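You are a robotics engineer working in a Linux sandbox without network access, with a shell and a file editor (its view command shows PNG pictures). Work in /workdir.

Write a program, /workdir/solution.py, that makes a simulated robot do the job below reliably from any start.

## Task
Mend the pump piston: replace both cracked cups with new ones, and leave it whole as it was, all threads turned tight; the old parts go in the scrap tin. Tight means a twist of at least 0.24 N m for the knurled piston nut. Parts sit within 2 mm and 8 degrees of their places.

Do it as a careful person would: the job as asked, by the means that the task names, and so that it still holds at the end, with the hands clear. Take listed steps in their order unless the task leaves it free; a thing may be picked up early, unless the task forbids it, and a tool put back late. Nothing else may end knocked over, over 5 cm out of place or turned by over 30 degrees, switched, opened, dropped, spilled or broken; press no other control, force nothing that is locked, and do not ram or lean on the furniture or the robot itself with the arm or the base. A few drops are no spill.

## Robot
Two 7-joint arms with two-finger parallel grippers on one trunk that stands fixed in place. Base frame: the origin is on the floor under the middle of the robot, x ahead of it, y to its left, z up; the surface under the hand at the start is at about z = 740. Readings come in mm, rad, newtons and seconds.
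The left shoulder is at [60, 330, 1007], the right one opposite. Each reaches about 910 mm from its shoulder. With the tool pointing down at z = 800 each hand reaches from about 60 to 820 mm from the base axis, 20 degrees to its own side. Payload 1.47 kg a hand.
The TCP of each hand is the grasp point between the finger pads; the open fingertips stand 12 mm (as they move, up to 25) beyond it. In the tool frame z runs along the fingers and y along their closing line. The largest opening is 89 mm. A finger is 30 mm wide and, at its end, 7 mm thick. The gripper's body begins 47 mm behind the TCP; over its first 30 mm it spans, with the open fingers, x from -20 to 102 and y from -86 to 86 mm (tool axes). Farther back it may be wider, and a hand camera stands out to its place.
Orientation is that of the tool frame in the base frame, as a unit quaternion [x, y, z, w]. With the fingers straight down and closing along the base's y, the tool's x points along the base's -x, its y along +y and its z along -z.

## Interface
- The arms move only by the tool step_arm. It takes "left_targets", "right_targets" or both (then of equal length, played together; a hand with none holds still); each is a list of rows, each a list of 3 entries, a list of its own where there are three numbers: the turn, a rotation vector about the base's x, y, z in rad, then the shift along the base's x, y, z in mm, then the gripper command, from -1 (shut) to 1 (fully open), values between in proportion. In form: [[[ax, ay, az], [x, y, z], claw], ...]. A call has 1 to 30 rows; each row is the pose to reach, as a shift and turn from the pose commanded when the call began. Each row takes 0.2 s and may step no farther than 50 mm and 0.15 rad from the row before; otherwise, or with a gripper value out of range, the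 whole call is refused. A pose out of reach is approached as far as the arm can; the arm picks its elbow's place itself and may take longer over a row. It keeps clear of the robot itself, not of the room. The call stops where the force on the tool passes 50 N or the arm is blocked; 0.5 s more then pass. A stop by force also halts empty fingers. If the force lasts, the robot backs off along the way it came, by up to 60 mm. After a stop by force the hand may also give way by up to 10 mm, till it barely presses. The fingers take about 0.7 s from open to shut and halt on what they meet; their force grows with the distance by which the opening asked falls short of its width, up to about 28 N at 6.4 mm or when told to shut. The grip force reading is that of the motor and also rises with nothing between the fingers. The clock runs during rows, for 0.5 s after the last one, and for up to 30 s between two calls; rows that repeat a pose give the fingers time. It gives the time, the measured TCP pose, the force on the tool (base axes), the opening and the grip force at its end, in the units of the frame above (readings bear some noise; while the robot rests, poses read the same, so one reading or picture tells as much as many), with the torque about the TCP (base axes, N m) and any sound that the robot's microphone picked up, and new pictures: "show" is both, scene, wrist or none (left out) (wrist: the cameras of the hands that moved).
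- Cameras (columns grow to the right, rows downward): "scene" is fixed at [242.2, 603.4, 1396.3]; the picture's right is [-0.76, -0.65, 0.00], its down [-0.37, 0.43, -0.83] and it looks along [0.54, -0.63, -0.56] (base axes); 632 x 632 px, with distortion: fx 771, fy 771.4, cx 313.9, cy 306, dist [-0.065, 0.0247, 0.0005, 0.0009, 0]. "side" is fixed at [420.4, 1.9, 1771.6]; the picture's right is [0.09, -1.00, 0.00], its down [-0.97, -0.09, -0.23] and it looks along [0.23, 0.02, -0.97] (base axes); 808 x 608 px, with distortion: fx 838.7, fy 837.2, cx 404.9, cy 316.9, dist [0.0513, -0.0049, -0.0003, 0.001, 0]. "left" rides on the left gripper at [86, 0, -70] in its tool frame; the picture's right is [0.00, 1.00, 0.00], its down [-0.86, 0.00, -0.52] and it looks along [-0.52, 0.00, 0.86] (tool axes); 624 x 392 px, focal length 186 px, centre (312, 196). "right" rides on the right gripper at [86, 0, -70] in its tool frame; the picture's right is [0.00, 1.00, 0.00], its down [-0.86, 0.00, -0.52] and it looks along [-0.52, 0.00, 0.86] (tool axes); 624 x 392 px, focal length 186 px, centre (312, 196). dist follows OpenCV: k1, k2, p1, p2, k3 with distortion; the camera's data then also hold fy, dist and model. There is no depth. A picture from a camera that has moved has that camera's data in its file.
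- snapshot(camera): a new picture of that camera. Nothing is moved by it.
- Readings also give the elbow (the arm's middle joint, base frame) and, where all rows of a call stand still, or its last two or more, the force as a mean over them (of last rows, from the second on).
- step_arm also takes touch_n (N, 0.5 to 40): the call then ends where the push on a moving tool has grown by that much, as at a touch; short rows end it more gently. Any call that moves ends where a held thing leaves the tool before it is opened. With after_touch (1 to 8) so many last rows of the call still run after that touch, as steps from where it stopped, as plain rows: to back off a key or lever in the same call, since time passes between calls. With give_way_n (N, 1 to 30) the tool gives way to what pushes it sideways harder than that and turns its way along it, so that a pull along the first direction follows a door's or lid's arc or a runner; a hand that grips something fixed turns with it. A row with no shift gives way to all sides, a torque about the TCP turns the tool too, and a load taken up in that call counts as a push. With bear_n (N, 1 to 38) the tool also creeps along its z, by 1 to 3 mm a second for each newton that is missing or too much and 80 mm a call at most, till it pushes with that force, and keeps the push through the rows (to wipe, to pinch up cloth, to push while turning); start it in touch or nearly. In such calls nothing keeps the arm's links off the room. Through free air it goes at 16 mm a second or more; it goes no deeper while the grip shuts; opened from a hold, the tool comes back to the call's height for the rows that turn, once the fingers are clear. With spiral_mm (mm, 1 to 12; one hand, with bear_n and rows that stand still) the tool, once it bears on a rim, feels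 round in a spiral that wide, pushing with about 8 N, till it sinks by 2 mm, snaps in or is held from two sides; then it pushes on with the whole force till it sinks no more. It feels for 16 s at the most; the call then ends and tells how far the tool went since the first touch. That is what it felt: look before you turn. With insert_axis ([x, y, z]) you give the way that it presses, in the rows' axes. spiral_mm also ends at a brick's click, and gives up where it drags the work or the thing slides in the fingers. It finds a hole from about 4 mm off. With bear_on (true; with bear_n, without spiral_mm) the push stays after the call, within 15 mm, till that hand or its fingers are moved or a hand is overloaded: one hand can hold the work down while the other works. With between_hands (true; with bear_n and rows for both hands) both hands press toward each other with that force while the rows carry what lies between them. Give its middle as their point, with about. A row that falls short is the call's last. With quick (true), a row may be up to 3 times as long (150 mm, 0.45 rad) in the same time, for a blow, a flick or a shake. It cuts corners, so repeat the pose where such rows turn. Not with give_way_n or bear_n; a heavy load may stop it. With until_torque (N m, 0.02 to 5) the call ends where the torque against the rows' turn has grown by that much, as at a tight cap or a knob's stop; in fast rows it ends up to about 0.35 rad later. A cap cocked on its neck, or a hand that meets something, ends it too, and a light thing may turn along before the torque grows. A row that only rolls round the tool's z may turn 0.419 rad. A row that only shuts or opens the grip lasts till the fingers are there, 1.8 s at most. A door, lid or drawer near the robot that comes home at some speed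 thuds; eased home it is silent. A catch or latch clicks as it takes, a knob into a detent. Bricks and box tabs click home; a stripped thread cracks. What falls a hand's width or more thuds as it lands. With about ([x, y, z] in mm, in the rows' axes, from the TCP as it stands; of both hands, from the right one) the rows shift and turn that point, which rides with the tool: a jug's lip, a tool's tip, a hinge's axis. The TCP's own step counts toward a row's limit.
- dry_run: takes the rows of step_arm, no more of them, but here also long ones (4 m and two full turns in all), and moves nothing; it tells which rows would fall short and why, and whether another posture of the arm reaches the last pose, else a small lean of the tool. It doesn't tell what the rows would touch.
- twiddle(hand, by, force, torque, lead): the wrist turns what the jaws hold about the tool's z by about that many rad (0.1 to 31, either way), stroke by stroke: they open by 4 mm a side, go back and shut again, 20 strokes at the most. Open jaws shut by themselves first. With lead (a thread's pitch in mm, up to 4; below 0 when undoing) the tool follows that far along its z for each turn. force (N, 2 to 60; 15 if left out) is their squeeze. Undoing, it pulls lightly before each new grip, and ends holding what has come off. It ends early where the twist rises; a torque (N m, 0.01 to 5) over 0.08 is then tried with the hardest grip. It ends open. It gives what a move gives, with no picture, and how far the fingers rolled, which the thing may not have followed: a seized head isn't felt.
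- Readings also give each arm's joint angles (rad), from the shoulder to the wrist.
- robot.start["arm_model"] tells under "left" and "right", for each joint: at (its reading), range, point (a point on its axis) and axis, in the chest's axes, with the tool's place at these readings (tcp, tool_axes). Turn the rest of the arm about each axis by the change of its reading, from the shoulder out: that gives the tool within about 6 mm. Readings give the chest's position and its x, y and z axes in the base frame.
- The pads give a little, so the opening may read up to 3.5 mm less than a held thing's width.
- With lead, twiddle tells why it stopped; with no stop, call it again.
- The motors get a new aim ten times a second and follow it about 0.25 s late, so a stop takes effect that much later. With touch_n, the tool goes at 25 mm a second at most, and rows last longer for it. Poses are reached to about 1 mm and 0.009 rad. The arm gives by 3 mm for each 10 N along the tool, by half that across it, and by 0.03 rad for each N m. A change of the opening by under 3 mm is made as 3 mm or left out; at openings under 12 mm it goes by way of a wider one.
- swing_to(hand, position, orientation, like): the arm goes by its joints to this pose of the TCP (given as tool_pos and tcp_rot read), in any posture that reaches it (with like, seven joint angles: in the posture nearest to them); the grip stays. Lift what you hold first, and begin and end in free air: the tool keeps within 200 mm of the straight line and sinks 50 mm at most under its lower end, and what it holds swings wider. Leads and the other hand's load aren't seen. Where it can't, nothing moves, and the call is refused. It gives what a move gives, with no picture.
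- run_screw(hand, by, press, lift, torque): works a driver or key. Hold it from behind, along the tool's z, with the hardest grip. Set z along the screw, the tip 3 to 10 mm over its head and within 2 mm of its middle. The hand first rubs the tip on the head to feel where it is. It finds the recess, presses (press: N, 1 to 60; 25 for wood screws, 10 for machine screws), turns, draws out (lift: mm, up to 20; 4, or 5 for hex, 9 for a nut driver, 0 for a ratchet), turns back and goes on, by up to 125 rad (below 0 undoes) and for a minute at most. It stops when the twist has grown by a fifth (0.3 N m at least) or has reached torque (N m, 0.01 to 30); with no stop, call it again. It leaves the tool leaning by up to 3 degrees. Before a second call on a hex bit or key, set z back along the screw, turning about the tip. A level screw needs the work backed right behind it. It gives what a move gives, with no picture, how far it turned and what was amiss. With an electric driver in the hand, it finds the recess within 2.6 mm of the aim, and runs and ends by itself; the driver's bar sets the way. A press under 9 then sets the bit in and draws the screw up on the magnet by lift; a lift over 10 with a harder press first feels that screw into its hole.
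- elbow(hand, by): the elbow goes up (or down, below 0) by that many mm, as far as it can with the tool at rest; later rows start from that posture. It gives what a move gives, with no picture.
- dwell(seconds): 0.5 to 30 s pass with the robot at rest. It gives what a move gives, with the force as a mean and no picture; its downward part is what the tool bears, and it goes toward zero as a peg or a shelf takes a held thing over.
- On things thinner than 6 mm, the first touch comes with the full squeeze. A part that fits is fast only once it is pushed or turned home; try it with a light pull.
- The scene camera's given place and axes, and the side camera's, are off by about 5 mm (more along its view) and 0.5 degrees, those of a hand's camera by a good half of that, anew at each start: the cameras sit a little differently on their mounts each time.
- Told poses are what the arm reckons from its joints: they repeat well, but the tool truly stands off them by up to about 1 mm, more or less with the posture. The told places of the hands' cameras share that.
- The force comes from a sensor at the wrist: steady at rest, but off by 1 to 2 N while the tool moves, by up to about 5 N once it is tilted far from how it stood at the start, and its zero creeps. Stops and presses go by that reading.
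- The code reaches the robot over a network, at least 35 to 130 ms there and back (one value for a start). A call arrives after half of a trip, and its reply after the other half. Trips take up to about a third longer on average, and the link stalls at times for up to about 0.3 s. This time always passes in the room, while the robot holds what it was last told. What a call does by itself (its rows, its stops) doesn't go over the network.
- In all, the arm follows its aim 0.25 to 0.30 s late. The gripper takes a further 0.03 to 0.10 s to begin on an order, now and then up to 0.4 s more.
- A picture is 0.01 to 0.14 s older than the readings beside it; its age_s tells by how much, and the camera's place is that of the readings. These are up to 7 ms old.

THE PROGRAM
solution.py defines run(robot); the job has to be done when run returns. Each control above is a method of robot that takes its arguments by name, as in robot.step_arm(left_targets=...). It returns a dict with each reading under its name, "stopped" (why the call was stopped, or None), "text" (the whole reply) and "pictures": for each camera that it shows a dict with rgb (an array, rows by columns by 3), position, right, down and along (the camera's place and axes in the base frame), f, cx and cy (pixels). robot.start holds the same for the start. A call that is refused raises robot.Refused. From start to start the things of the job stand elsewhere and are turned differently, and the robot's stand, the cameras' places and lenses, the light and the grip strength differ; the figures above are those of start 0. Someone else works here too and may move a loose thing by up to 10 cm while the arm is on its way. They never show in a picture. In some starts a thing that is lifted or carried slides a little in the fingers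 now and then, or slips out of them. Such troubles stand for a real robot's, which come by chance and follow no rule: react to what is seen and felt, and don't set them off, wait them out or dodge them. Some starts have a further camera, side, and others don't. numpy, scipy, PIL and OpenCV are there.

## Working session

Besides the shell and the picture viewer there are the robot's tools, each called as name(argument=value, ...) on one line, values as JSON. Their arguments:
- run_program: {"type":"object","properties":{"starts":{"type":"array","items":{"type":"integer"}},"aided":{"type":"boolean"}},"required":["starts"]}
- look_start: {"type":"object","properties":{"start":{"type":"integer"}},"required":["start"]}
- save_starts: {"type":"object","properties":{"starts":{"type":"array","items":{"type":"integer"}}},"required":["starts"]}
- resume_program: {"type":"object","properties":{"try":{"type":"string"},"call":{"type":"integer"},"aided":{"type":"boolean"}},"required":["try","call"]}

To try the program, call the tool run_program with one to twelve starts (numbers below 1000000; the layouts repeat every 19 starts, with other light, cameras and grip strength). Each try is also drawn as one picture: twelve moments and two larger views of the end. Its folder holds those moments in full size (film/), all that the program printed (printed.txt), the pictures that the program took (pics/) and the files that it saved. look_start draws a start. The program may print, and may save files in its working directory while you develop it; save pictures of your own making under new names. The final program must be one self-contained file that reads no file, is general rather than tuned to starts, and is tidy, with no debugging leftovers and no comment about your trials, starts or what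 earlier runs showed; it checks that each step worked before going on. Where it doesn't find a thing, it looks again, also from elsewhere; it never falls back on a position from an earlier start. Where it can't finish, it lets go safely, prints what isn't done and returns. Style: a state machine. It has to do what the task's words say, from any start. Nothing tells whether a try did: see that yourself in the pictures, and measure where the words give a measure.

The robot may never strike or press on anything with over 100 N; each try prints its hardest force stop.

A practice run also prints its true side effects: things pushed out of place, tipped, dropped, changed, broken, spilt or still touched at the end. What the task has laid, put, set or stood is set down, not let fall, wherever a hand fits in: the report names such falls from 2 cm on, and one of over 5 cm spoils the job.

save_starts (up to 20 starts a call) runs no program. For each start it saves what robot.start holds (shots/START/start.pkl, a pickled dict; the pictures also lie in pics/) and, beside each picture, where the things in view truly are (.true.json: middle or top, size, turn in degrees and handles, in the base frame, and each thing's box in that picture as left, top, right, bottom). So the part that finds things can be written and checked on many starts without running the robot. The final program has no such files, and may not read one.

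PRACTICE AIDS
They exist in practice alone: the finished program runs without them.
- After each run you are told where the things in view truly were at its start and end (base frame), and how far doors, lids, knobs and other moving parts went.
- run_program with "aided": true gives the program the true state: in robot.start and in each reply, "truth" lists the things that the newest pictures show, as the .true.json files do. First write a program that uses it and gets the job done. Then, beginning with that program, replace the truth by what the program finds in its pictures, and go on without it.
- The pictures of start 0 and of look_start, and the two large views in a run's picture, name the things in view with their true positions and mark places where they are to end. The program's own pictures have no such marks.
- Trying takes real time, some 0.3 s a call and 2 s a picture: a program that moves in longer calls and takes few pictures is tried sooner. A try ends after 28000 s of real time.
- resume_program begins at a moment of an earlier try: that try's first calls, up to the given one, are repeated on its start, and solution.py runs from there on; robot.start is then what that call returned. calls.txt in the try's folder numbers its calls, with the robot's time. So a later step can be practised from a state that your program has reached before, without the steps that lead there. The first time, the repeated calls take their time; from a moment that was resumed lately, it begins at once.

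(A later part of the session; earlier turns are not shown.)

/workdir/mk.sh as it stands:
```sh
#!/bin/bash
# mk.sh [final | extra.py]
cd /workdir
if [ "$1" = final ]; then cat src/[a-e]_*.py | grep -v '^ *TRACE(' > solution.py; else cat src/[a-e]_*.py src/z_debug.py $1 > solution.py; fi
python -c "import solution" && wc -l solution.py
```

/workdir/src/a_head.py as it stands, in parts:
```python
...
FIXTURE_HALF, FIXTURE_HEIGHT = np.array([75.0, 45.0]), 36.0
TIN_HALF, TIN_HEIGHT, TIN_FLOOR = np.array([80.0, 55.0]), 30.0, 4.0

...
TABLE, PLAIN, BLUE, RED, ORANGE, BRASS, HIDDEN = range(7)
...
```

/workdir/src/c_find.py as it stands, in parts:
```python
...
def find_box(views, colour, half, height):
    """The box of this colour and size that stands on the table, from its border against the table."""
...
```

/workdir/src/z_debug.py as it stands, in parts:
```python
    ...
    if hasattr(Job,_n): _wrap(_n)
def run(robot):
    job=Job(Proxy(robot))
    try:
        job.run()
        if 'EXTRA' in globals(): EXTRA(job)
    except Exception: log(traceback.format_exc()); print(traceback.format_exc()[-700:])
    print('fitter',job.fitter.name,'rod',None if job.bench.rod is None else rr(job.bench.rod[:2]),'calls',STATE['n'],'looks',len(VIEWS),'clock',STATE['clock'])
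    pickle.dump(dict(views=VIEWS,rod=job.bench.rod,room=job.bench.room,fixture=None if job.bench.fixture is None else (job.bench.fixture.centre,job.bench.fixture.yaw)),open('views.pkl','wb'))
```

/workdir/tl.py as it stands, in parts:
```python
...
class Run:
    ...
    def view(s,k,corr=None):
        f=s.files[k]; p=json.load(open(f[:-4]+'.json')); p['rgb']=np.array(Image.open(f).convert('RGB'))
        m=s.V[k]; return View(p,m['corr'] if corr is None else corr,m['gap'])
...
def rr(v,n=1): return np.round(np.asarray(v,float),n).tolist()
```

View /tmp/a.png

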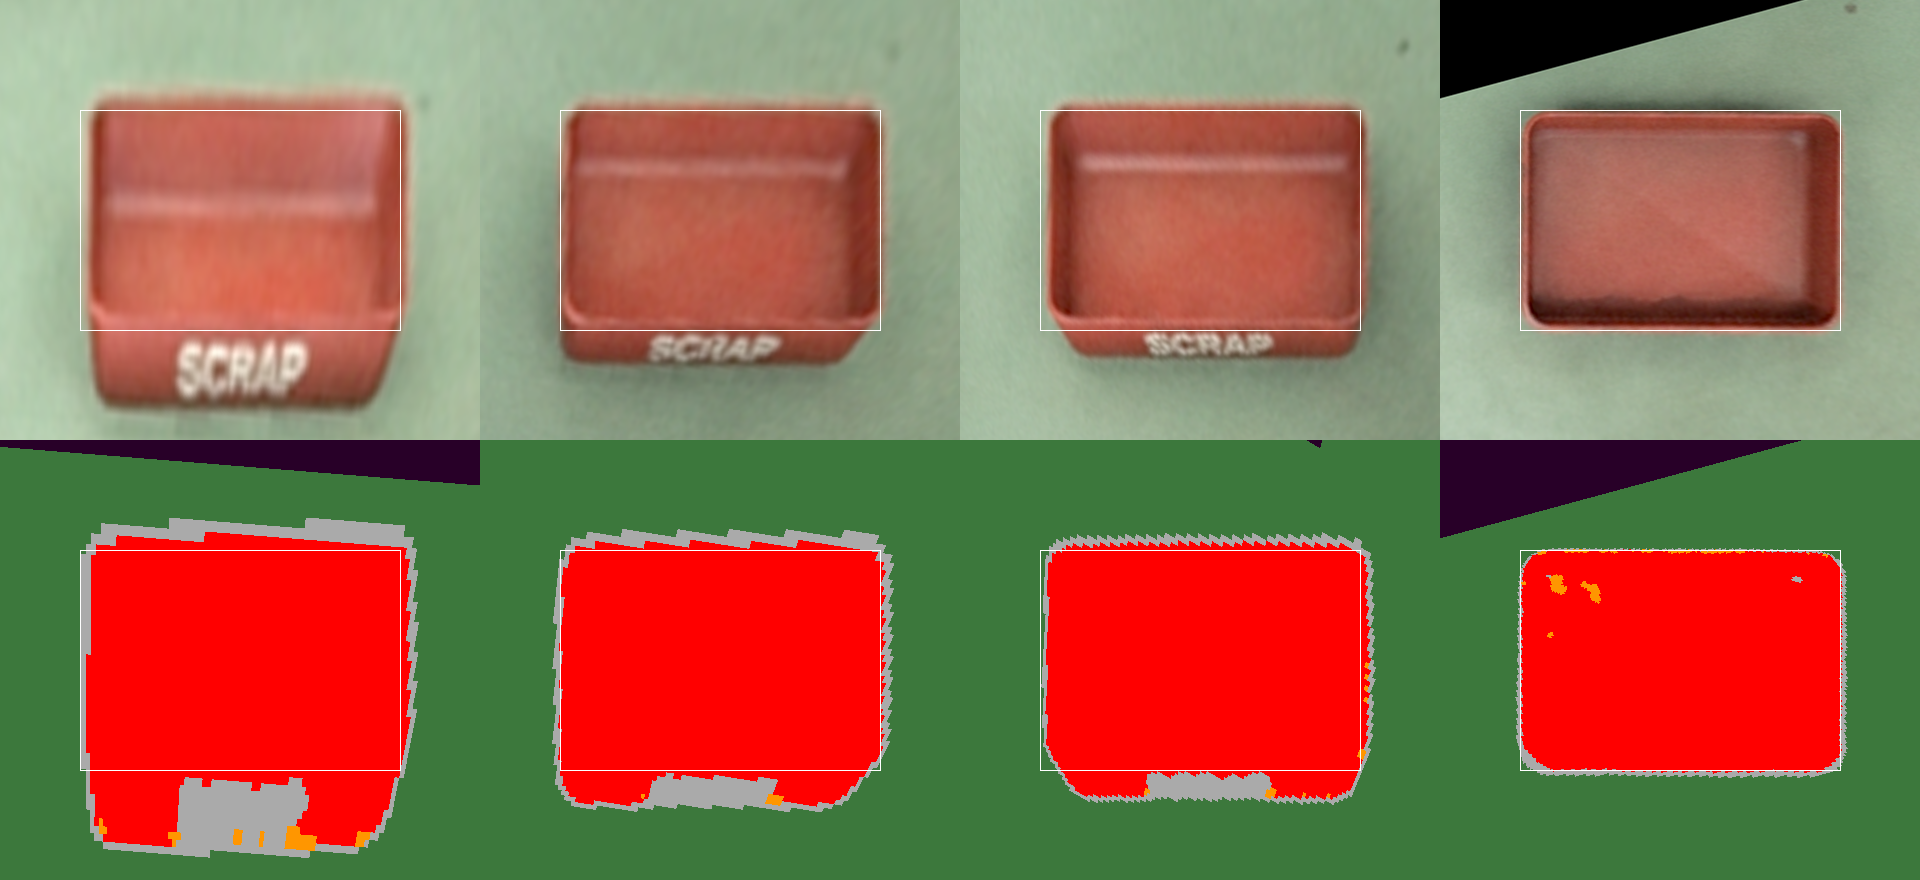

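```bash
cd /workdir && cat > t5.py <<'EOF'
from tl import *
R=Run('008_start1')
V=[R.view(k) for k in range(18)]
for H in (30,33,35,37,40):
  for half in ((79,54),(80,55)):
    c=np.array([b.centre for b in [find_box([v],RED,np.array(half),H) for v in V[1:3]+V[4:]] if b is not None]); print('tin',H,half,len(c),rr(c.mean(0)),rr(c.std(0)))
for H in (8,10,12,14):
    c=np.array([b.centre for b in [find_box([v],BLUE,FIXTURE_HALF,H) for v in V] if b is not None]); print('fix',H,len(c),rr(c.mean(0)),rr(c.std(0)))
EOF
python t5.py
```

```text
tin 30 (79, 54) 10 [734.8, -245.1] [2.4, 2.3]
tin 30 (80, 55) 10 [734.6, -244.8] [2.6, 2.0]
tin 33 (79, 54) 10 [732.0, -242.9] [1.7, 1.4]
tin 33 (80, 55) 9 [731.4, -242.3] [1.6, 1.7]
tin 35 (79, 54) 9 [729.5, -240.9] [1.5, 2.2]
tin 35 (80, 55) 7 [728.9, -240.1] [1.8, 2.6]
tin 37 (79, 54) 7 [726.4, -240.3] [2.2, 3.5]
tin 37 (80, 55) 6 [725.7, -239.1] [2.5, 3.9]
tin 40 (79, 54) 6 [722.6, -237.6] [4.3, 5.3]
tin 40 (80, 55) 5 [723.1, -235.9] [3.2, 5.9]
fix 8 10 [652.2, -10.7] [2.0, 1.4]
fix 10 10 [652.2, -10.7] [1.9, 1.4]
fix 12 10 [652.1, -10.7] [1.8, 1.5]
fix 14 10 [652.0, -10.6] [1.7, 1.9]
```

```bash
cd /workdir && sed -i 's/np.array(\[80.0, 55.0\]), 30.0/np.array([79.5, 54.5]), 34.0/' src/a_head.py && sed -i 's/^def run(robot):/Job.SETBACKS=4\ndef run(robot):/' src/z_debug.py && ./mk.sh
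```

```text
1341 solution.py
```

run_program(starts=[1], aided=true)

```text
start 1: the program ran to its end; ended at 733 s after 515 calls; force stops 0; side effects: none; picture: runs/009_start1/film.png
truly, at the start (base frame, mm): new cup middle [704.0, 320.0, 747.0], turned -51.0 degrees; piston spacer middle [650.0, -10.0, 830.0], turned -90.0 degrees; new cup middle [753.0, 186.0, 747.0], turned 132.0 degrees; piston follower middle [650.0, -10.0, 857.0], turned -90.0 degrees; knurled piston nut middle [650.0, -10.0, 876.0], turned -90.0 degrees; cracked cup middle [650.0, -10.0, 822.0], turned -90.0 degrees; cracked cup middle [650.0, -10.0, 849.0], turned -90.0 degrees; scrap top [730.0, -240.0, 744.0], turned -90.0 degrees
truly, at the end (base frame, mm): new cup middle [649.0, -10.0, 849.0], turned -97.0 degrees; piston spacer middle [650.0, -10.0, 830.0], turned -84.0 degrees; new cup middle [649.0, -10.0, 822.0], turned 93.0 degrees; piston follower middle [650.0, -10.0, 857.0], turned -89.0 degrees; knurled piston nut middle [650.0, -10.0, 876.0], turned 179.0 degrees; cracked cup middle [731.0, -278.0, 751.0], turned -163.0 degrees; cracked cup middle [730.0, -204.0, 751.0], turned -167.0 degrees; scrap top [730.0, -240.0, 744.0], turned -90.0 degrees
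  call 311 ['heard: thud']
[call 311] Setback in fit: the nut slipped out of the right hand
[call 418] Setback in fetch: the nut slipped out of the right hand
  call 465 ['heard: thud']
[call 465] Setback in fit: the nut slipped out of the right hand
[call 502] Setback in tighten: the nut has not come to a stop
[call 513] Setback in tighten: the nut has not come to a stop
Not done: the nut is not tight.
fitter right rod [649.9, -9.7] calls 515 looks 125 clock 732.7
```

View /workdir/runs/009_start1/film.png

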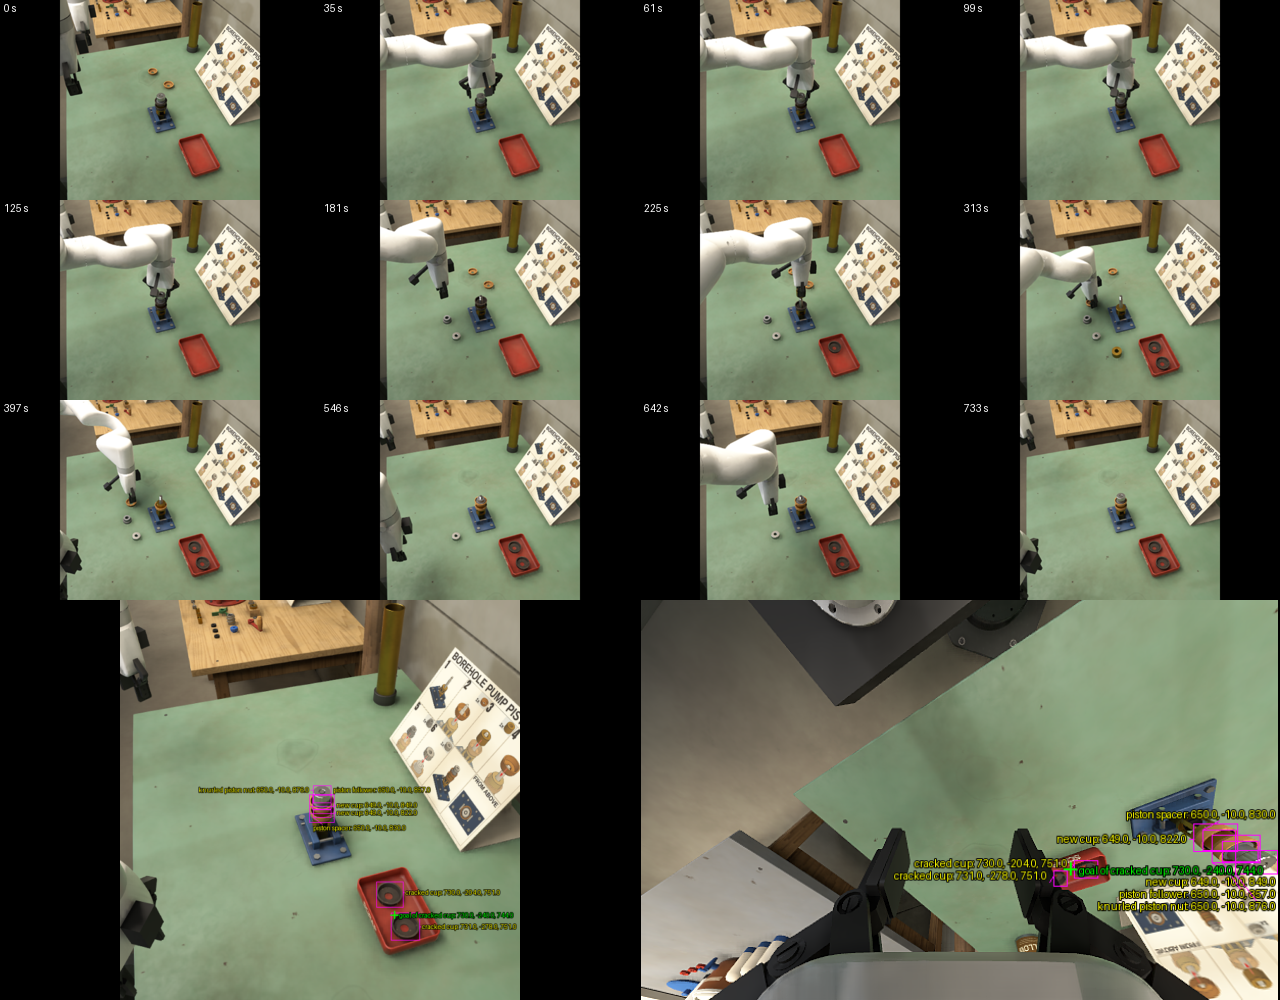

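```bash
cd /workdir && grep -nE '^==|HOLD|PICK|ROD|SETBACK|REFUSED' runs/009_start1/log.txt | cut -c1-220
```

```text
1:== survey ['cracked cup', 'spacer', 'cracked cup', 'follower', 'nut'] owed 0 doubt None
25:== find_rod ['cracked cup', 'spacer', 'cracked cup', 'follower', 'nut'] owed 0 doubt None
41:== unscrew ['cracked cup', 'spacer', 'cracked cup', 'follower', 'nut'] owed 0 doubt None
46:  ROD nut 129.0 (np.float64(130.6), np.float64(0.8408701286352398)) TRUE knurled piston nut [650.0, -10.0, 876.0] tilt 0 z [869.0, 884.0]
102:== lift_off ['cracked cup', 'spacer', 'cracked cup', 'follower'] owed 0 doubt nut
106:  HOLD nut exp [649.5, -10.2, 916.9] d_tool [-0.59, 0.0, 0.07] lean 0 score 0.76 TRUE knurled piston nut [650.0, -10.0, 916.0] tilt 0 z [909.0, 924.0]
108:== park ['cracked cup', 'spacer', 'cracked cup', 'follower'] owed 0 doubt None
111:  HOLD nut exp [519.7, -80.6, 915.8] d_tool [0.78, -0.0, -1.37] lean 0 score 0.78 TRUE knurled piston nut [520.0, -80.0, 915.0] tilt 0 z [908.0, 923.0]
119:== strip ['cracked cup', 'spacer', 'cracked cup', 'follower'] owed 0 doubt None
125:  ROD follower 106.0 (np.float64(107.6), np.float64(0.8734228766045415)) TRUE piston follower [650.0, -10.0, 857.0] tilt 0 z [846.0, 869.0]
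131:== lift_off ['cracked cup', 'spacer', 'cracked cup'] owed 0 doubt follower
135:  HOLD follower exp [649.0, -9.8, 910.5] d_tool [-1.93, 0.0, -0.11] lean 0 score 0.86 TRUE piston follower [650.0, -10.0, 910.0] tilt 0 z [898.0, 922.0]
137:== park ['cracked cup', 'spacer', 'cracked cup'] owed 0 doubt None
140:  HOLD follower exp [498.3, 19.7, 910.2] d_tool [-1.63, 0.0, -0.26] lean 0 score 0.95 TRUE piston follower [499.0, 20.0, 910.0] tilt 0 z [898.0, 922.0]
148:== strip ['cracked cup', 'spacer', 'cracked cup'] owed 0 doubt None
154:  ROD cracked cup 102.0 (np.float64(100.4), np.float64(0.878532341130431)) TRUE cracked cup [650.0, -10.0, 849.0] tilt 0 z [842.0, 857.0]
160:== lift_off ['cracked cup', 'spacer'] owed 0 doubt cracked cup
164:  HOLD cracked cup exp [650.0, -10.7, 918.4] d_tool [0.85, 0.0, -2.52] lean 0 score 0.86 TRUE cracked cup [650.0, -10.0, 918.0] tilt 1 z [911.0, 926.0]
166:== put_in_tin ['cracked cup', 'spacer'] owed 1 doubt None
169:  HOLD cracked cup exp [730.2, -201.6, 918.2] d_tool [-0.89, 0.0, -0.26] lean 0 score 0.80 TRUE cracked cup [730.0, -202.0, 918.0] tilt 0 z [910.0, 926.0]
178:== strip ['cracked cup', 'spacer'] owed 0 doubt None
185:  ROD spacer 79.0 (np.float64(81.4), np.float64(0.9475229981004788)) TRUE piston spacer [650.0, -10.0, 830.0] tilt 0 z [819.0, 842.0]
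191:== lift_off ['cracked cup'] owed 0 doubt spacer
195:  HOLD spacer exp [649.3, -10.3, 911.1] d_tool [-0.11, 0.0, -1.41] lean 0 score 0.85 TRUE piston spacer [650.0, -10.0, 911.0] tilt 0 z [899.0, 922.0]
197:== park ['cracked cup'] owed 0 doubt None
200:  HOLD spacer exp [579.4, -181.1, 911.0] d_tool [-1.07, 0.0, 0.07] lean 0 score 0.80 TRUE piston spacer [580.0, -181.0, 911.0] tilt 0 z [899.0, 922.0]
208:== strip ['cracked cup'] owed 0 doubt None
214:  ROD cracked cup 75.0 (np.float64(73.8), np.float64(0.817447887277852)) TRUE cracked cup [650.0, -10.0, 822.0] tilt 0 z [815.0, 830.0]
220:== lift_off [] owed 0 doubt cracked cup
224:  HOLD cracked cup exp [650.1, -10.2, 918.5] d_tool [0.11, 0.0, -1.33] lean 0 score 0.82 TRUE cracked cup [650.0, -10.0, 918.0] tilt 0 z [911.0, 926.0]
226:== put_in_tin [] owed 1 doubt None
229:  HOLD cracked cup exp [727.9, -277.4, 918.1] d_tool [-0.59, -0.0, -0.19] lean 0 score 0.82 TRUE cracked cup [728.0, -277.0, 918.0] tilt 0 z [910.0, 925.0]
238:== fetch [] owed 0 doubt None
250:  PICK cup [753.4, 185.7, 747.5] 0.97 TRUE new cup [753.0, 186.0, 747.0] tilt 0 z [740.0, 755.0]
254:  HOLD cup exp [754.4, 185.3, 748.5] d_tool [1.67, -0.0, -0.0] lean 0 score 0.86 TRUE new cup [753.0, 185.0, 748.0] tilt 0 z [740.0, 755.0]
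257:== park [] owed 0 doubt None
261:  HOLD cup exp [540.4, 119.0, 915.8] d_tool [1.56, 0.0, 0.15] lean 0 score 0.80 TRUE new cup [539.0, 119.0, 915.0] tilt 0 z [907.0, 922.0]
269:== fetch [] owed 0 doubt None
279:  PICK cup [540.9, 118.7, 747.5] 0.94 TRUE new cup [539.0, 119.0, 747.0] tilt 0 z [740.0, 755.0]
283:  HOLD cup exp [541.1, 118.1, 747.9] d_tool [2.7, 0.0, -2.04] lean 0 score 0.81 TRUE new cup [539.0, 118.0, 748.0] tilt 0 z [740.0, 755.0]
286:== fit [] owed 0 doubt None
290:  HOLD cup exp [649.6, -10.3, 918.6] d_tool [3.78, 0.0, -3.41] lean 0 score 0.91 TRUE new cup [648.0, -10.0, 918.0] tilt 0 z [911.0, 926.0]
300:  ROD cup 75.0 (np.float64(73.0), np.float64(0.9831187339708201)) TRUE new cup [649.0, -10.0, 822.0] tilt 0 z [815.0, 830.0]
302:== fetch ['cup'] owed 0 doubt None
311:  PICK spacer [580.3, -181.2, 751.5] 0.83 TRUE piston spacer [580.0, -181.0, 751.0] tilt 0 z [740.0, 763.0]
315:  HOLD spacer exp [580.2, -181.4, 751.8] d_tool [1.22, -0.0, -1.96] lean 0 score 0.86 TRUE piston spacer [580.0, -181.0, 752.0] tilt 0 z [740.0, 763.0]
318:== fit ['cup'] owed 0 doubt None
322:  HOLD spacer exp [650.4, -9.6, 911.6] d_tool [0.59, -0.0, -1.3] lean 0 score 0.83 TRUE piston spacer [650.0, -9.0, 911.0] tilt 0 z [900.0, 923.0]
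332:  ROD spacer 79.0 (np.float64(81.4), np.float64(0.848930621323032)) TRUE piston spacer [650.0, -10.0, 830.0] tilt 0 z [819.0, 842.0]
334:== fetch ['cup', 'spacer'] owed 0 doubt None
344:  PICK cup [704.1, 319.2, 747.5] 0.98 TRUE new cup [704.0, 320.0, 747.0] tilt 0 z [740.0, 755.0]
348:  HOLD cup exp [704.4, 319.2, 747.5] d_tool [0.59, 0.0, -0.67] lean 0 score 0.95 TRUE new cup [704.0, 319.0, 748.0] tilt 0 z [740.0, 755.0]
351:== park ['cup', 'spacer'] owed 0 doubt None
355:  HOLD cup exp [539.8, 120.2, 917.5] d_tool [0.89, 0.0, -0.93] lean 0 score 0.90 TRUE new cup [540.0, 120.0, 917.0] tilt 0 z [910.0, 925.0]
363:== fetch ['cup', 'spacer'] owed 0 doubt None
373:  PICK cup [541.1, 119.7, 747.5] 0.93 TRUE new cup [540.0, 120.0, 747.0] tilt 0 z [740.0, 755.0]
377:  HOLD cup exp [540.7, 119.4, 747.8] d_tool [1.52, -0.0, -2.07] lean 0 score 0.80 TRUE new cup [540.0, 119.0, 748.0] tilt 0 z [740.0, 755.0]
380:== fit ['cup', 'spacer'] owed 0 doubt None
384:  HOLD cup exp [649.1, -10.0, 918.2] d_tool [2.7, -0.0, -3.74] lean 0 score 0.85 TRUE new cup [649.0, -10.0, 918.0] tilt 0 z [910.0, 926.0]
392:  ROD cup 102.0 (np.float64(102.4), np.float64(0.9769316663839774)) TRUE new cup [649.0, -10.0, 849.0] tilt 0 z [842.0, 857.0]
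394:== fetch ['cup', 'spacer', 'cup'] owed 0 doubt None
403:  PICK follower [501.5, 19.7, 751.5] 0.94 TRUE piston follower [500.0, 20.0, 751.0] tilt 0 z [740.0, 763.0]
407:  HOLD follower exp [499.8, 19.4, 752.6] d_tool [-1.11, 0.0, 0.48] lean 0 score 0.92 TRUE piston follower [500.0, 20.0, 752.0] tilt 0 z [740.0, 763.0]
410:== fit ['cup', 'spacer', 'cup'] owed 0 doubt None
414:  HOLD follower exp [648.4, -10.0, 911.5] d_tool [-1.56, -0.0, 0.85] lean 0 score 0.78 TRUE piston follower [649.0, -10.0, 910.0] tilt 0 z [899.0, 922.0]
423:  ROD follower 106.0 (np.float64(107.6), np.float64(0.8125298617635947)) TRUE piston follower [650.0, -10.0, 857.0] tilt 0 z [846.0, 869.0]
425:== fetch ['cup', 'spacer', 'cup', 'follower'] owed 0 doubt None
434:  PICK nut [520.8, -81.4, 747.5] 0.77 TRUE knurled piston nut [520.0, -81.0, 747.0] tilt 0 z [740.0, 755.0]
438:  HOLD nut exp [520.6, -82.2, 747.8] d_tool [2.74, 0.0, -3.26] lean 0 score 0.78 TRUE knurled piston nut [520.0, -82.0, 748.0] tilt 0 z [740.0, 755.0]
441:== fit ['cup', 'spacer', 'cup', 'follower'] owed 0 doubt None
444:!! SETBACK the nut slipped out of the right hand
445:== recover ['cup', 'spacer', 'cup', 'follower'] owed 0 doubt None
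448:== fetch ['cup', 'spacer', 'cup', 'follower'] owed 0 doubt None
461:== fetch ['cup', 'spacer', 'cup', 'follower'] owed 0 doubt None
474:== fetch ['cup', 'spacer', 'cup', 'follower'] owed 0 doubt None
487:== fetch ['cup', 'spacer', 'cup', 'follower'] owed 0 doubt None
503:  PICK nut [566.3, -10.8, 747.5] 0.79 
507:  HOLD nut exp [566.6, -11.9, 747.6] d_tool [-8.44, 0.0, -3.0] lean 20 score 0.74 TRUE knurled piston nut [565.0, -12.0, 748.0] tilt 180 z [740.0, 755.0]
510:== park ['cup', 'spacer', 'cup', 'follower'] owed 0 doubt None
514:  HOLD nut exp [520.0, -80.8, 913.5] d_tool [0.81, 0.0, -0.93] lean 0 score 0.73 TRUE knurled piston nut [518.0, -81.0, 913.0] tilt 180 z [906.0, 921.0]
522:== fetch ['cup', 'spacer', 'cup', 'follower'] owed 0 doubt None
528:== fetch ['cup', 'spacer', 'cup', 'follower'] owed 0 doubt None
541:== fetch ['cup', 'spacer', 'cup', 'follower'] owed 0 doubt None
554:== fetch ['cup', 'spacer', 'cup', 'follower'] owed 0 doubt None
567:== fetch ['cup', 'spacer', 'cup', 'follower'] owed 0 doubt None
580:== fetch ['cup', 'spacer', 'cup', 'follower'] owed 0 doubt None
596:  PICK nut [519.2, -81.2, 747.5] 0.82 TRUE knurled piston nut [518.0, -81.0, 747.0] tilt 180 z [740.0, 755.0]
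600:  HOLD nut exp [518.4, -81.5, 748.2] d_tool [1.96, -0.0, -2.26] lean 0 score 0.75 TRUE knurled piston nut [518.0, -81.0, 748.0] tilt 180 z [740.0, 755.0]
603:!! SETBACK the nut slipped out of the right hand
604:== recover ['cup', 'spacer', 'cup', 'follower'] owed 0 doubt None
607:== fetch ['cup', 'spacer', 'cup', 'follower'] owed 0 doubt None
620:== fetch ['cup', 'spacer', 'cup', 'follower'] owed 0 doubt None
640:== fetch ['cup', 'spacer', 'cup', 'follower'] owed 0 doubt None
663:  PICK nut [518.2, -72.4, 747.5] 0.80 TRUE knurled piston nut [517.0, -72.0, 747.0] tilt 180 z [740.0, 755.0]
667:  HOLD nut exp [518.1, -72.6, 747.8] d_tool [1.93, 0.0, -2.33] lean 0 score 0.77 TRUE knurled piston nut [517.0, -72.0, 748.0] tilt 180 z [740.0, 755.0]
670:== fit ['cup', 'spacer', 'cup', 'follower'] owed 0 doubt None
673:!! SETBACK the nut slipped out of the right hand
674:== recover ['cup', 'spacer', 'cup', 'follower'] owed 0 doubt None
677:== fetch ['cup', 'spacer', 'cup', 'follower'] owed 0 doubt None
699:  PICK nut [557.3, -56.7, 747.5] 0.77 TRUE knurled piston nut [557.0, -56.0, 747.0] tilt 180 z [740.0, 755.0]
703:  HOLD nut exp [557.0, -57.2, 748.3] d_tool [2.59, 0.0, -2.44] lean 0 score 0.81 TRUE knurled piston nut [556.0, -57.0, 748.0] tilt 180 z [740.0, 755.0]
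706:== fit ['cup', 'spacer', 'cup', 'follower'] owed 0 doubt None
710:  HOLD nut exp [649.7, -9.7, 916.5] d_tool [0.63, -0.0, -0.3] lean 0 score 0.72 TRUE knurled piston nut [649.0, -9.0, 916.0] tilt 180 z [908.0, 923.0]
715:== screw_on ['cup', 'spacer', 'cup', 'follower', 'nut'] owed 0 doubt None
720:  ROD nut 129.0 (np.float64(131.0), np.float64(0.8203710299722916)) TRUE knurled piston nut [650.0, -10.0, 876.0] tilt 180 z [869.0, 884.0]
722:== tighten ['cup', 'spacer', 'cup', 'follower', 'nut'] owed 0 doubt None
729:  ROD nut 129.0 (np.float64(131.4), np.float64(0.7608666593799611)) TRUE knurled piston nut [650.0, -10.0, 876.0] tilt 180 z [869.0, 884.0]
731:!! SETBACK the nut has not come to a stop
732:== recover ['cup', 'spacer', 'cup', 'follower', 'nut'] owed 0 doubt None
735:== screw_on ['cup', 'spacer', 'cup', 'follower', 'nut'] owed 0 doubt None
739:  ROD nut 129.0 (np.float64(131.0), np.float64(0.8109650017187553)) TRUE knurled piston nut [650.0, -10.0, 876.0] tilt 180 z [869.0, 884.0]
741:== tighten ['cup', 'spacer', 'cup', 'follower', 'nut'] owed 0 doubt None
748:  ROD nut 129.0 (np.float64(131.4), np.float64(0.7977850608209576)) TRUE knurled piston nut [650.0, -10.0, 876.0] tilt 180 z [869.0, 884.0]
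750:!! SETBACK the nut has not come to a stop
751:== give_up ['cup', 'spacer', 'cup', 'follower', 'nut'] owed 0 doubt None
```

```bash
cd /workdir && sed -n '41,111p' runs/009_start1/log.txt | cut -c1-230
```

```text
== unscrew ['cracked cup', 'spacer', 'cracked cup', 'follower', 'nut'] owed 0 doubt None
  30 t=36.1 r step n1 d=[0.0, 0.0, 14.0] w=0.00 p=[650.6, -9.9, 919.0] F=[0.4, 0.1, -0.5] Tz=0.0 g=88.8/0.1 j7=1.77 el=1142   
  31 t=41.1 r step n22 d=[-0.6, -0.2, 0.0] w=2.85 p=[650.8, -10.7, 919.8] F=[0.2, -0.2, -0.1] Tz=-0.01 g=88.8/0.0 j7=-0.97 el=1162   
  32 t=44.5 r step n14 d=[-0.4, -0.1, 0.0] w=1.69 p=[649.5, -10.1, 920.0] F=[0.1, 0.0, -0.3] Tz=0.0 g=88.8/0.0 j7=-2.56 el=1174   
  33 look right
  ROD nut 129.0 (np.float64(130.6), np.float64(0.8408701286352398)) TRUE knurled piston nut [650.0, -10.0, 876.0] tilt 0 z [869.0, 884.0]
  BENCH ([730.2, -239.1], 87, True) [('cup', 755.8, 184.9, 1.0, 0.92), ('cup', 705.8, 318.5, 1.0, 0.84)] 0.1s
  34 t=48.2 r step n14 d=[0.0, 0.0, 0.0] w=5.06 p=[649.1, -9.9, 919.7] F=[0.6, 0.1, 0.0] Tz=-0.01 g=88.8/0.1 j7=2.28 el=1138   
  35 t=49.4 r step n3 d=[0.0, 0.0, -23.5] w=0.00 p=[649.8, -10.2, 895.9] F=[0.2, 0.2, 0.2] Tz=0.0 g=88.8/0.1 j7=2.26 el=1133   
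  36 t=50.8 r step n1 d=[0.0, 0.0, 0.0] w=0.00 p=[649.9, -10.2, 896.2] F=[-0.4, -0.2, 1.2] Tz=0.08 g=35.6/28.0 j7=2.26 el=1133   
  37 t=54.4 r step n14 d=[0.0, 0.0, 1.5] w=5.24 p=[649.6, -9.5, 897.5] F=[1.0, 2.0, -0.1] Tz=0.03 g=35.6/27.5 j7=-2.73 el=1174   
  38 t=55.8 r step n4 d=[0.0, 0.0, 2.5] w=0.00 p=[649.6, -9.5, 897.5] F=[1.9, 1.4, -3.8] Tz=0.03 g=35.6/28.2 j7=-2.72 el=1173   
  39 t=56.6 r step n1 d=[0.0, 0.0, -2.5] w=0.00 p=[649.6, -9.5, 897.5] F=[-1.4, -0.1, 0.1] Tz=0.01 g=35.6/27.9 j7=-2.72 el=1173   
  40 t=57.8 r step n1 d=[0.0, 0.0, 0.0] w=0.00 p=[649.6, -9.5, 897.6] F=[0.6, 0.2, 0.4] Tz=0.0 g=49.7/0.0 j7=-2.72 el=1173   
  41 t=61.3 r step n14 d=[0.0, 0.0, 0.0] w=5.24 p=[649.6, -9.8, 897.3] F=[0.7, -0.3, 0.3] Tz=0.01 g=49.7/0.1 j7=2.26 el=1132   
  42 t=62.3 r step n2 d=[0.0, 0.0, 0.0] w=0.00 p=[649.8, -9.9, 897.4] F=[0.4, 0.0, 0.3] Tz=0.0 g=49.7/0.0 j7=2.26 el=1132   
  43 t=63.8 r step n1 d=[0.0, 0.0, 0.0] w=0.00 p=[649.7, -10.0, 897.8] F=[-0.3, 0.1, 0.4] Tz=-0.02 g=35.6/27.8 j7=2.26 el=1132   
  44 t=67.3 r step n14 d=[0.0, 0.0, 1.5] w=5.24 p=[650.0, -9.6, 898.8] F=[0.9, 1.1, 0.4] Tz=0.03 g=35.6/27.1 j7=-2.73 el=1173   
  45 t=68.8 r step n4 d=[0.0, 0.0, 2.5] w=0.00 p=[650.0, -9.5, 898.8] F=[1.4, 0.6, -6.5] Tz=0.04 g=35.6/27.2 j7=-2.72 el=1173   
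  46 t=69.6 r step n1 d=[0.0, 0.0, -2.5] w=0.00 p=[650.0, -9.5, 898.8] F=[-0.9, -0.5, -2.4] Tz=0.03 g=35.6/27.8 j7=-2.72 el=1173   
  47 t=70.7 r step n1 d=[0.0, 0.0, 0.0] w=0.00 p=[650.1, -9.5, 899.0] F=[0.1, 0.1, -0.1] Tz=0.0 g=49.7/0.1 j7=-2.72 el=1173   
  48 t=74.1 r step n14 d=[0.0, 0.0, 0.0] w=5.24 p=[649.6, -10.2, 898.4] F=[0.0, -0.7, -0.5] Tz=0.0 g=50.0/0.0 j7=2.26 el=1131   
  49 t=75.1 r step n2 d=[0.0, 0.0, 0.0] w=0.00 p=[649.6, -9.9, 898.8] F=[-0.1, 0.0, 0.1] Tz=-0.01 g=50.0/0.1 j7=2.26 el=1131   
  50 t=76.3 r step n1 d=[0.0, 0.0, 0.0] w=0.00 p=[649.9, -10.1, 898.9] F=[0.0, 0.1, 0.4] Tz=0.0 g=35.9/27.4 j7=2.26 el=1131   
  51 t=79.8 r step n14 d=[0.0, 0.0, 1.5] w=5.24 p=[649.7, -9.4, 900.5] F=[1.8, 2.4, 0.1] Tz=0.02 g=35.9/28.0 j7=-2.73 el=1173   
  52 t=81.2 r step n4 d=[0.0, 0.0, 2.5] w=0.00 p=[649.7, -9.4, 900.5] F=[1.4, 1.2, -5.9] Tz=0.04 g=35.9/28.3 j7=-2.73 el=1173   
  53 t=82.0 r step n1 d=[0.0, 0.0, -2.5] w=0.00 p=[649.7, -9.4, 900.5] F=[-0.9, -0.2, -1.8] Tz=0.04 g=35.9/27.4 j7=-2.73 el=1173   
  54 t=83.0 r step n1 d=[0.0, 0.0, 0.0] w=0.00 p=[650.1, -10.2, 901.1] F=[0.4, 0.1, 0.2] Tz=0.0 g=49.1/0.0 j7=-2.73 el=1173   
  55 t=86.5 r step n14 d=[0.0, 0.0, 0.0] w=5.24 p=[650.1, -9.5, 901.4] F=[0.0, -0.1, 0.6] Tz=0.0 g=49.1/0.0 j7=2.26 el=1131   
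  56 t=87.5 r step n2 d=[0.0, 0.0, -0.0] w=0.00 p=[650.2, -9.6, 901.1] F=[0.1, 0.4, 0.1] Tz=0.0 g=49.1/0.0 j7=2.26 el=1131   
  57 t=89.0 r step n1 d=[0.0, 0.0, 0.0] w=0.00 p=[650.2, -10.1, 900.7] F=[0.3, 0.0, -0.1] Tz=0.0 g=35.6/27.8 j7=2.25 el=1131   
  58 t=92.4 r step n14 d=[0.0, 0.0, 1.5] w=5.24 p=[650.2, -9.6, 902.0] F=[0.0, 0.7, 0.9] Tz=0.02 g=35.6/27.8 j7=-2.73 el=1173   
  59 t=93.9 r step n4 d=[0.0, 0.0, 2.5] w=0.00 p=[650.2, -9.5, 902.0] F=[0.8, 0.6, -6.1] Tz=0.03 g=35.6/27.5 j7=-2.73 el=1173   
  60 t=94.7 r step n1 d=[0.0, 0.0, -2.5] w=0.00 p=[650.2, -9.5, 902.0] F=[-1.3, -0.5, -2.2] Tz=0.03 g=35.6/27.4 j7=-2.73 el=1173   
  61 t=95.7 r step n1 d=[0.0, 0.0, 0.0] w=0.00 p=[650.3, -9.5, 902.2] F=[0.3, -0.2, 0.4] Tz=0.0 g=49.7/0.0 j7=-2.73 el=1173   
  62 t=99.2 r step n14 d=[0.0, 0.0, 0.0] w=5.24 p=[649.8, -9.5, 902.4] F=[0.2, 0.2, 0.1] Tz=-0.01 g=49.7/0.2 j7=2.27 el=1132   
  63 t=100.2 r step n2 d=[0.0, 0.0, 0.0] w=0.00 p=[650.0, -9.6, 902.2] F=[0.2, 0.3, -0.1] Tz=0.0 g=49.7/0.1 j7=2.27 el=1132   
  64 t=101.5 r step n1 d=[0.0, 0.0, 0.0] w=0.00 p=[650.2, -9.7, 902.2] F=[0.9, 0.2, 0.2] Tz=-0.03 g=35.6/27.9 j7=2.27 el=1132   
  65 t=104.9 r step n14 d=[0.0, 0.0, 1.5] w=5.24 p=[650.1, -9.7, 903.7] F=[0.5, 0.7, 0.6] Tz=-0.01 g=35.6/28.3 j7=-2.72 el=1174   
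  66 t=106.3 r step n4 d=[0.0, 0.0, 2.5] w=0.00 p=[650.1, -9.7, 903.7] F=[1.1, 0.7, -4.2] Tz=0.03 g=35.6/28.0 j7=-2.72 el=1174   
  67 t=107.1 r step n1 d=[0.0, 0.0, -2.5] w=0.00 p=[650.1, -9.7, 903.7] F=[-0.6, -0.5, -1.4] Tz=0.03 g=35.6/27.6 j7=-2.72 el=1174   
  68 t=108.2 r step n1 d=[0.0, 0.0, 0.0] w=0.00 p=[650.2, -9.6, 904.0] F=[0.3, 0.0, -0.1] Tz=-0.01 g=49.7/0.1 j7=-2.72 el=1174   
  69 t=111.6 r step n14 d=[0.0, 0.0, 0.0] w=5.24 p=[649.9, -11.3, 903.2] F=[0.0, -0.3, -0.2] Tz=-0.01 g=49.7/0.0 j7=2.27 el=1131   
  70 t=112.6 r step n2 d=[0.0, 0.0, 0.0] w=0.00 p=[650.0, -10.1, 903.6] F=[-0.2, 0.4, 0.2] Tz=0.0 g=49.7/0.1 j7=2.26 el=1131   
  71 t=113.8 r step n1 d=[0.0, 0.0, 0.0] w=0.00 p=[649.9, -10.0, 903.7] F=[-0.1, 0.5, 0.4] Tz=-0.01 g=35.9/27.9 j7=2.26 el=1131   
  72 t=117.3 r step n14 d=[0.0, 0.0, 1.5] w=5.24 p=[649.8, -9.6, 904.9] F=[1.1, 0.3, 0.1] Tz=-0.04 g=35.9/28.1 j7=-2.73 el=1173   
  73 t=118.7 r step n4 d=[0.0, 0.0, 2.5] w=0.00 p=[649.8, -9.6, 904.9] F=[0.8, 1.2, -5.5] Tz=0.03 g=35.9/27.9 j7=-2.73 el=1173   
  74 t=119.5 r step n1 d=[0.0, 0.0, -2.5] w=0.00 p=[649.8, -9.6, 904.9] F=[-1.2, 0.0, -1.4] Tz=0.03 g=35.9/27.9 j7=-2.73 el=1173   
  75 t=120.5 r step n1 d=[0.0, 0.0, 0.0] w=0.00 p=[649.9, -9.5, 905.2] F=[0.1, 0.1, 0.0] Tz=0.0 g=49.1/0.0 j7=-2.73 el=1173   
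  76 t=124.0 r step n14 d=[0.0, 0.0, 0.0] w=5.24 p=[650.3, -10.7, 905.2] F=[0.3, 0.0, -0.2] Tz=-0.01 g=49.1/0.1 j7=2.27 el=1133   
  77 t=125.0 r step n2 d=[0.0, 0.0, -0.0] w=0.00 p=[649.6, -10.1, 904.9] F=[0.3, -0.1, -0.1] Tz=-0.01 g=49.1/0.0 j7=2.26 el=1133   
  78 t=126.5 r step n1 d=[0.0, 0.0, 0.0] w=0.00 p=[649.7, -10.2, 905.0] F=[0.3, 0.2, 0.2] Tz=0.0 g=35.6/27.7 j7=2.26 el=1133   
  79 t=129.9 r step n14 d=[0.0, 0.0, 1.5] w=5.24 p=[649.7, -9.5, 906.5] F=[0.9, 0.7, 0.2] Tz=-0.04 g=35.6/27.2 j7=-2.73 el=1173   
  80 t=131.4 r step n4 d=[0.0, 0.0, 2.5] w=0.00 p=[649.7, -9.5, 906.5] F=[1.3, 0.8, -5.8] Tz=0.02 g=35.6/27.7 j7=-2.73 el=1173   
  81 t=132.2 r step n1 d=[0.0, 0.0, -2.5] w=0.00 p=[649.7, -9.5, 906.5] F=[-0.6, -0.4, -1.6] Tz=0.01 g=35.6/27.7 j7=-2.73 el=1173   
  82 t=133.2 r step n1 d=[0.0, 0.0, 0.0] w=0.00 p=[649.8, -9.5, 906.7] F=[0.4, -0.2, 0.1] Tz=0.0 g=49.7/0.1 j7=-2.73 el=1173   
  83 t=136.7 r step n14 d=[0.0, 0.0, 0.0] w=5.24 p=[650.2, -10.0, 907.0] F=[0.4, 0.2, 0.4] Tz=-0.01 g=50.0/0.0 j7=2.27 el=1132   
  84 t=137.7 r step n2 d=[0.0, 0.0, -0.0] w=0.00 p=[650.0, -9.4, 906.7] F=[0.6, 0.3, 0.5] Tz=0.0 g=50.0/0.1 j7=2.27 el=1132   
  85 t=138.7 r step n1 d=[0.0, 0.0, 0.0] w=0.00 p=[650.2, -9.6, 906.8] F=[1.0, 0.1, 0.5] Tz=-0.02 g=35.6/27.9 j7=2.27 el=1132   
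  86 t=142.2 r step n14 d=[0.0, 0.0, 1.5] w=5.24 p=[649.9, -9.9, 907.9] F=[2.1, 0.9, -0.6] Tz=-0.01 g=35.6/27.7 j7=-2.73 el=1174   
  87 t=143.7 r step n4 d=[0.0, 0.0, 2.5] w=0.00 p=[649.9, -9.4, 910.4] F=[0.3, 0.3, -0.6] Tz=-0.01 g=35.6/28.0 j7=-2.73 el=1173   
== lift_off ['cracked cup', 'spacer', 'cracked cup', 'follower'] owed 0 doubt nut
  88 t=144.7 r step n2 d=[0.0, 0.0, 6.5] w=0.00 p=[649.9, -9.7, 917.5] F=[0.4, -0.1, -0.9] Tz=-0.01 g=35.6/27.9 j7=-2.73 el=1173 {'touch_n': 14}  
  89 t=145.7 r step n2 d=[0.0, 0.0, 19.1] w=0.00 p=[649.9, -9.9, 936.6] F=[0.5, 0.0, -0.8] Tz=-0.02 g=35.6/27.9 j7=-2.73 el=1174   
  90 look right
  HOLD nut exp [649.5, -10.2, 916.9] d_tool [-0.59, 0.0, 0.07] lean 0 score 0.76 TRUE knurled piston nut [650.0, -10.0, 916.0] tilt 0 z [909.0, 924.0]
  BENCH ([729.0, -239.6], 88, True) [('cup', 741.6, 169.8, 0.0, 0.73), ('cup', 705.8, 318.5, 1.0, 0.84)] 0.3s
== park ['cracked cup', 'spacer', 'cracked cup', 'follower'] owed 0 doubt None
  91 t=147.9 r step n5 d=[-129.9, -70.3, 0.0] w=0.00 p=[519.9, -80.1, 935.5] F=[0.5, -0.1, -0.7] Tz=0.0 g=35.6/27.6 j7=-2.68 el=1282   
  92 look right
  HOLD nut exp [519.7, -80.6, 915.8] d_tool [0.78, -0.0, -1.37] lean 0 score 0.78 TRUE knurled piston nut [520.0, -80.0, 915.0] tilt 0 z [908.0, 923.0]
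```

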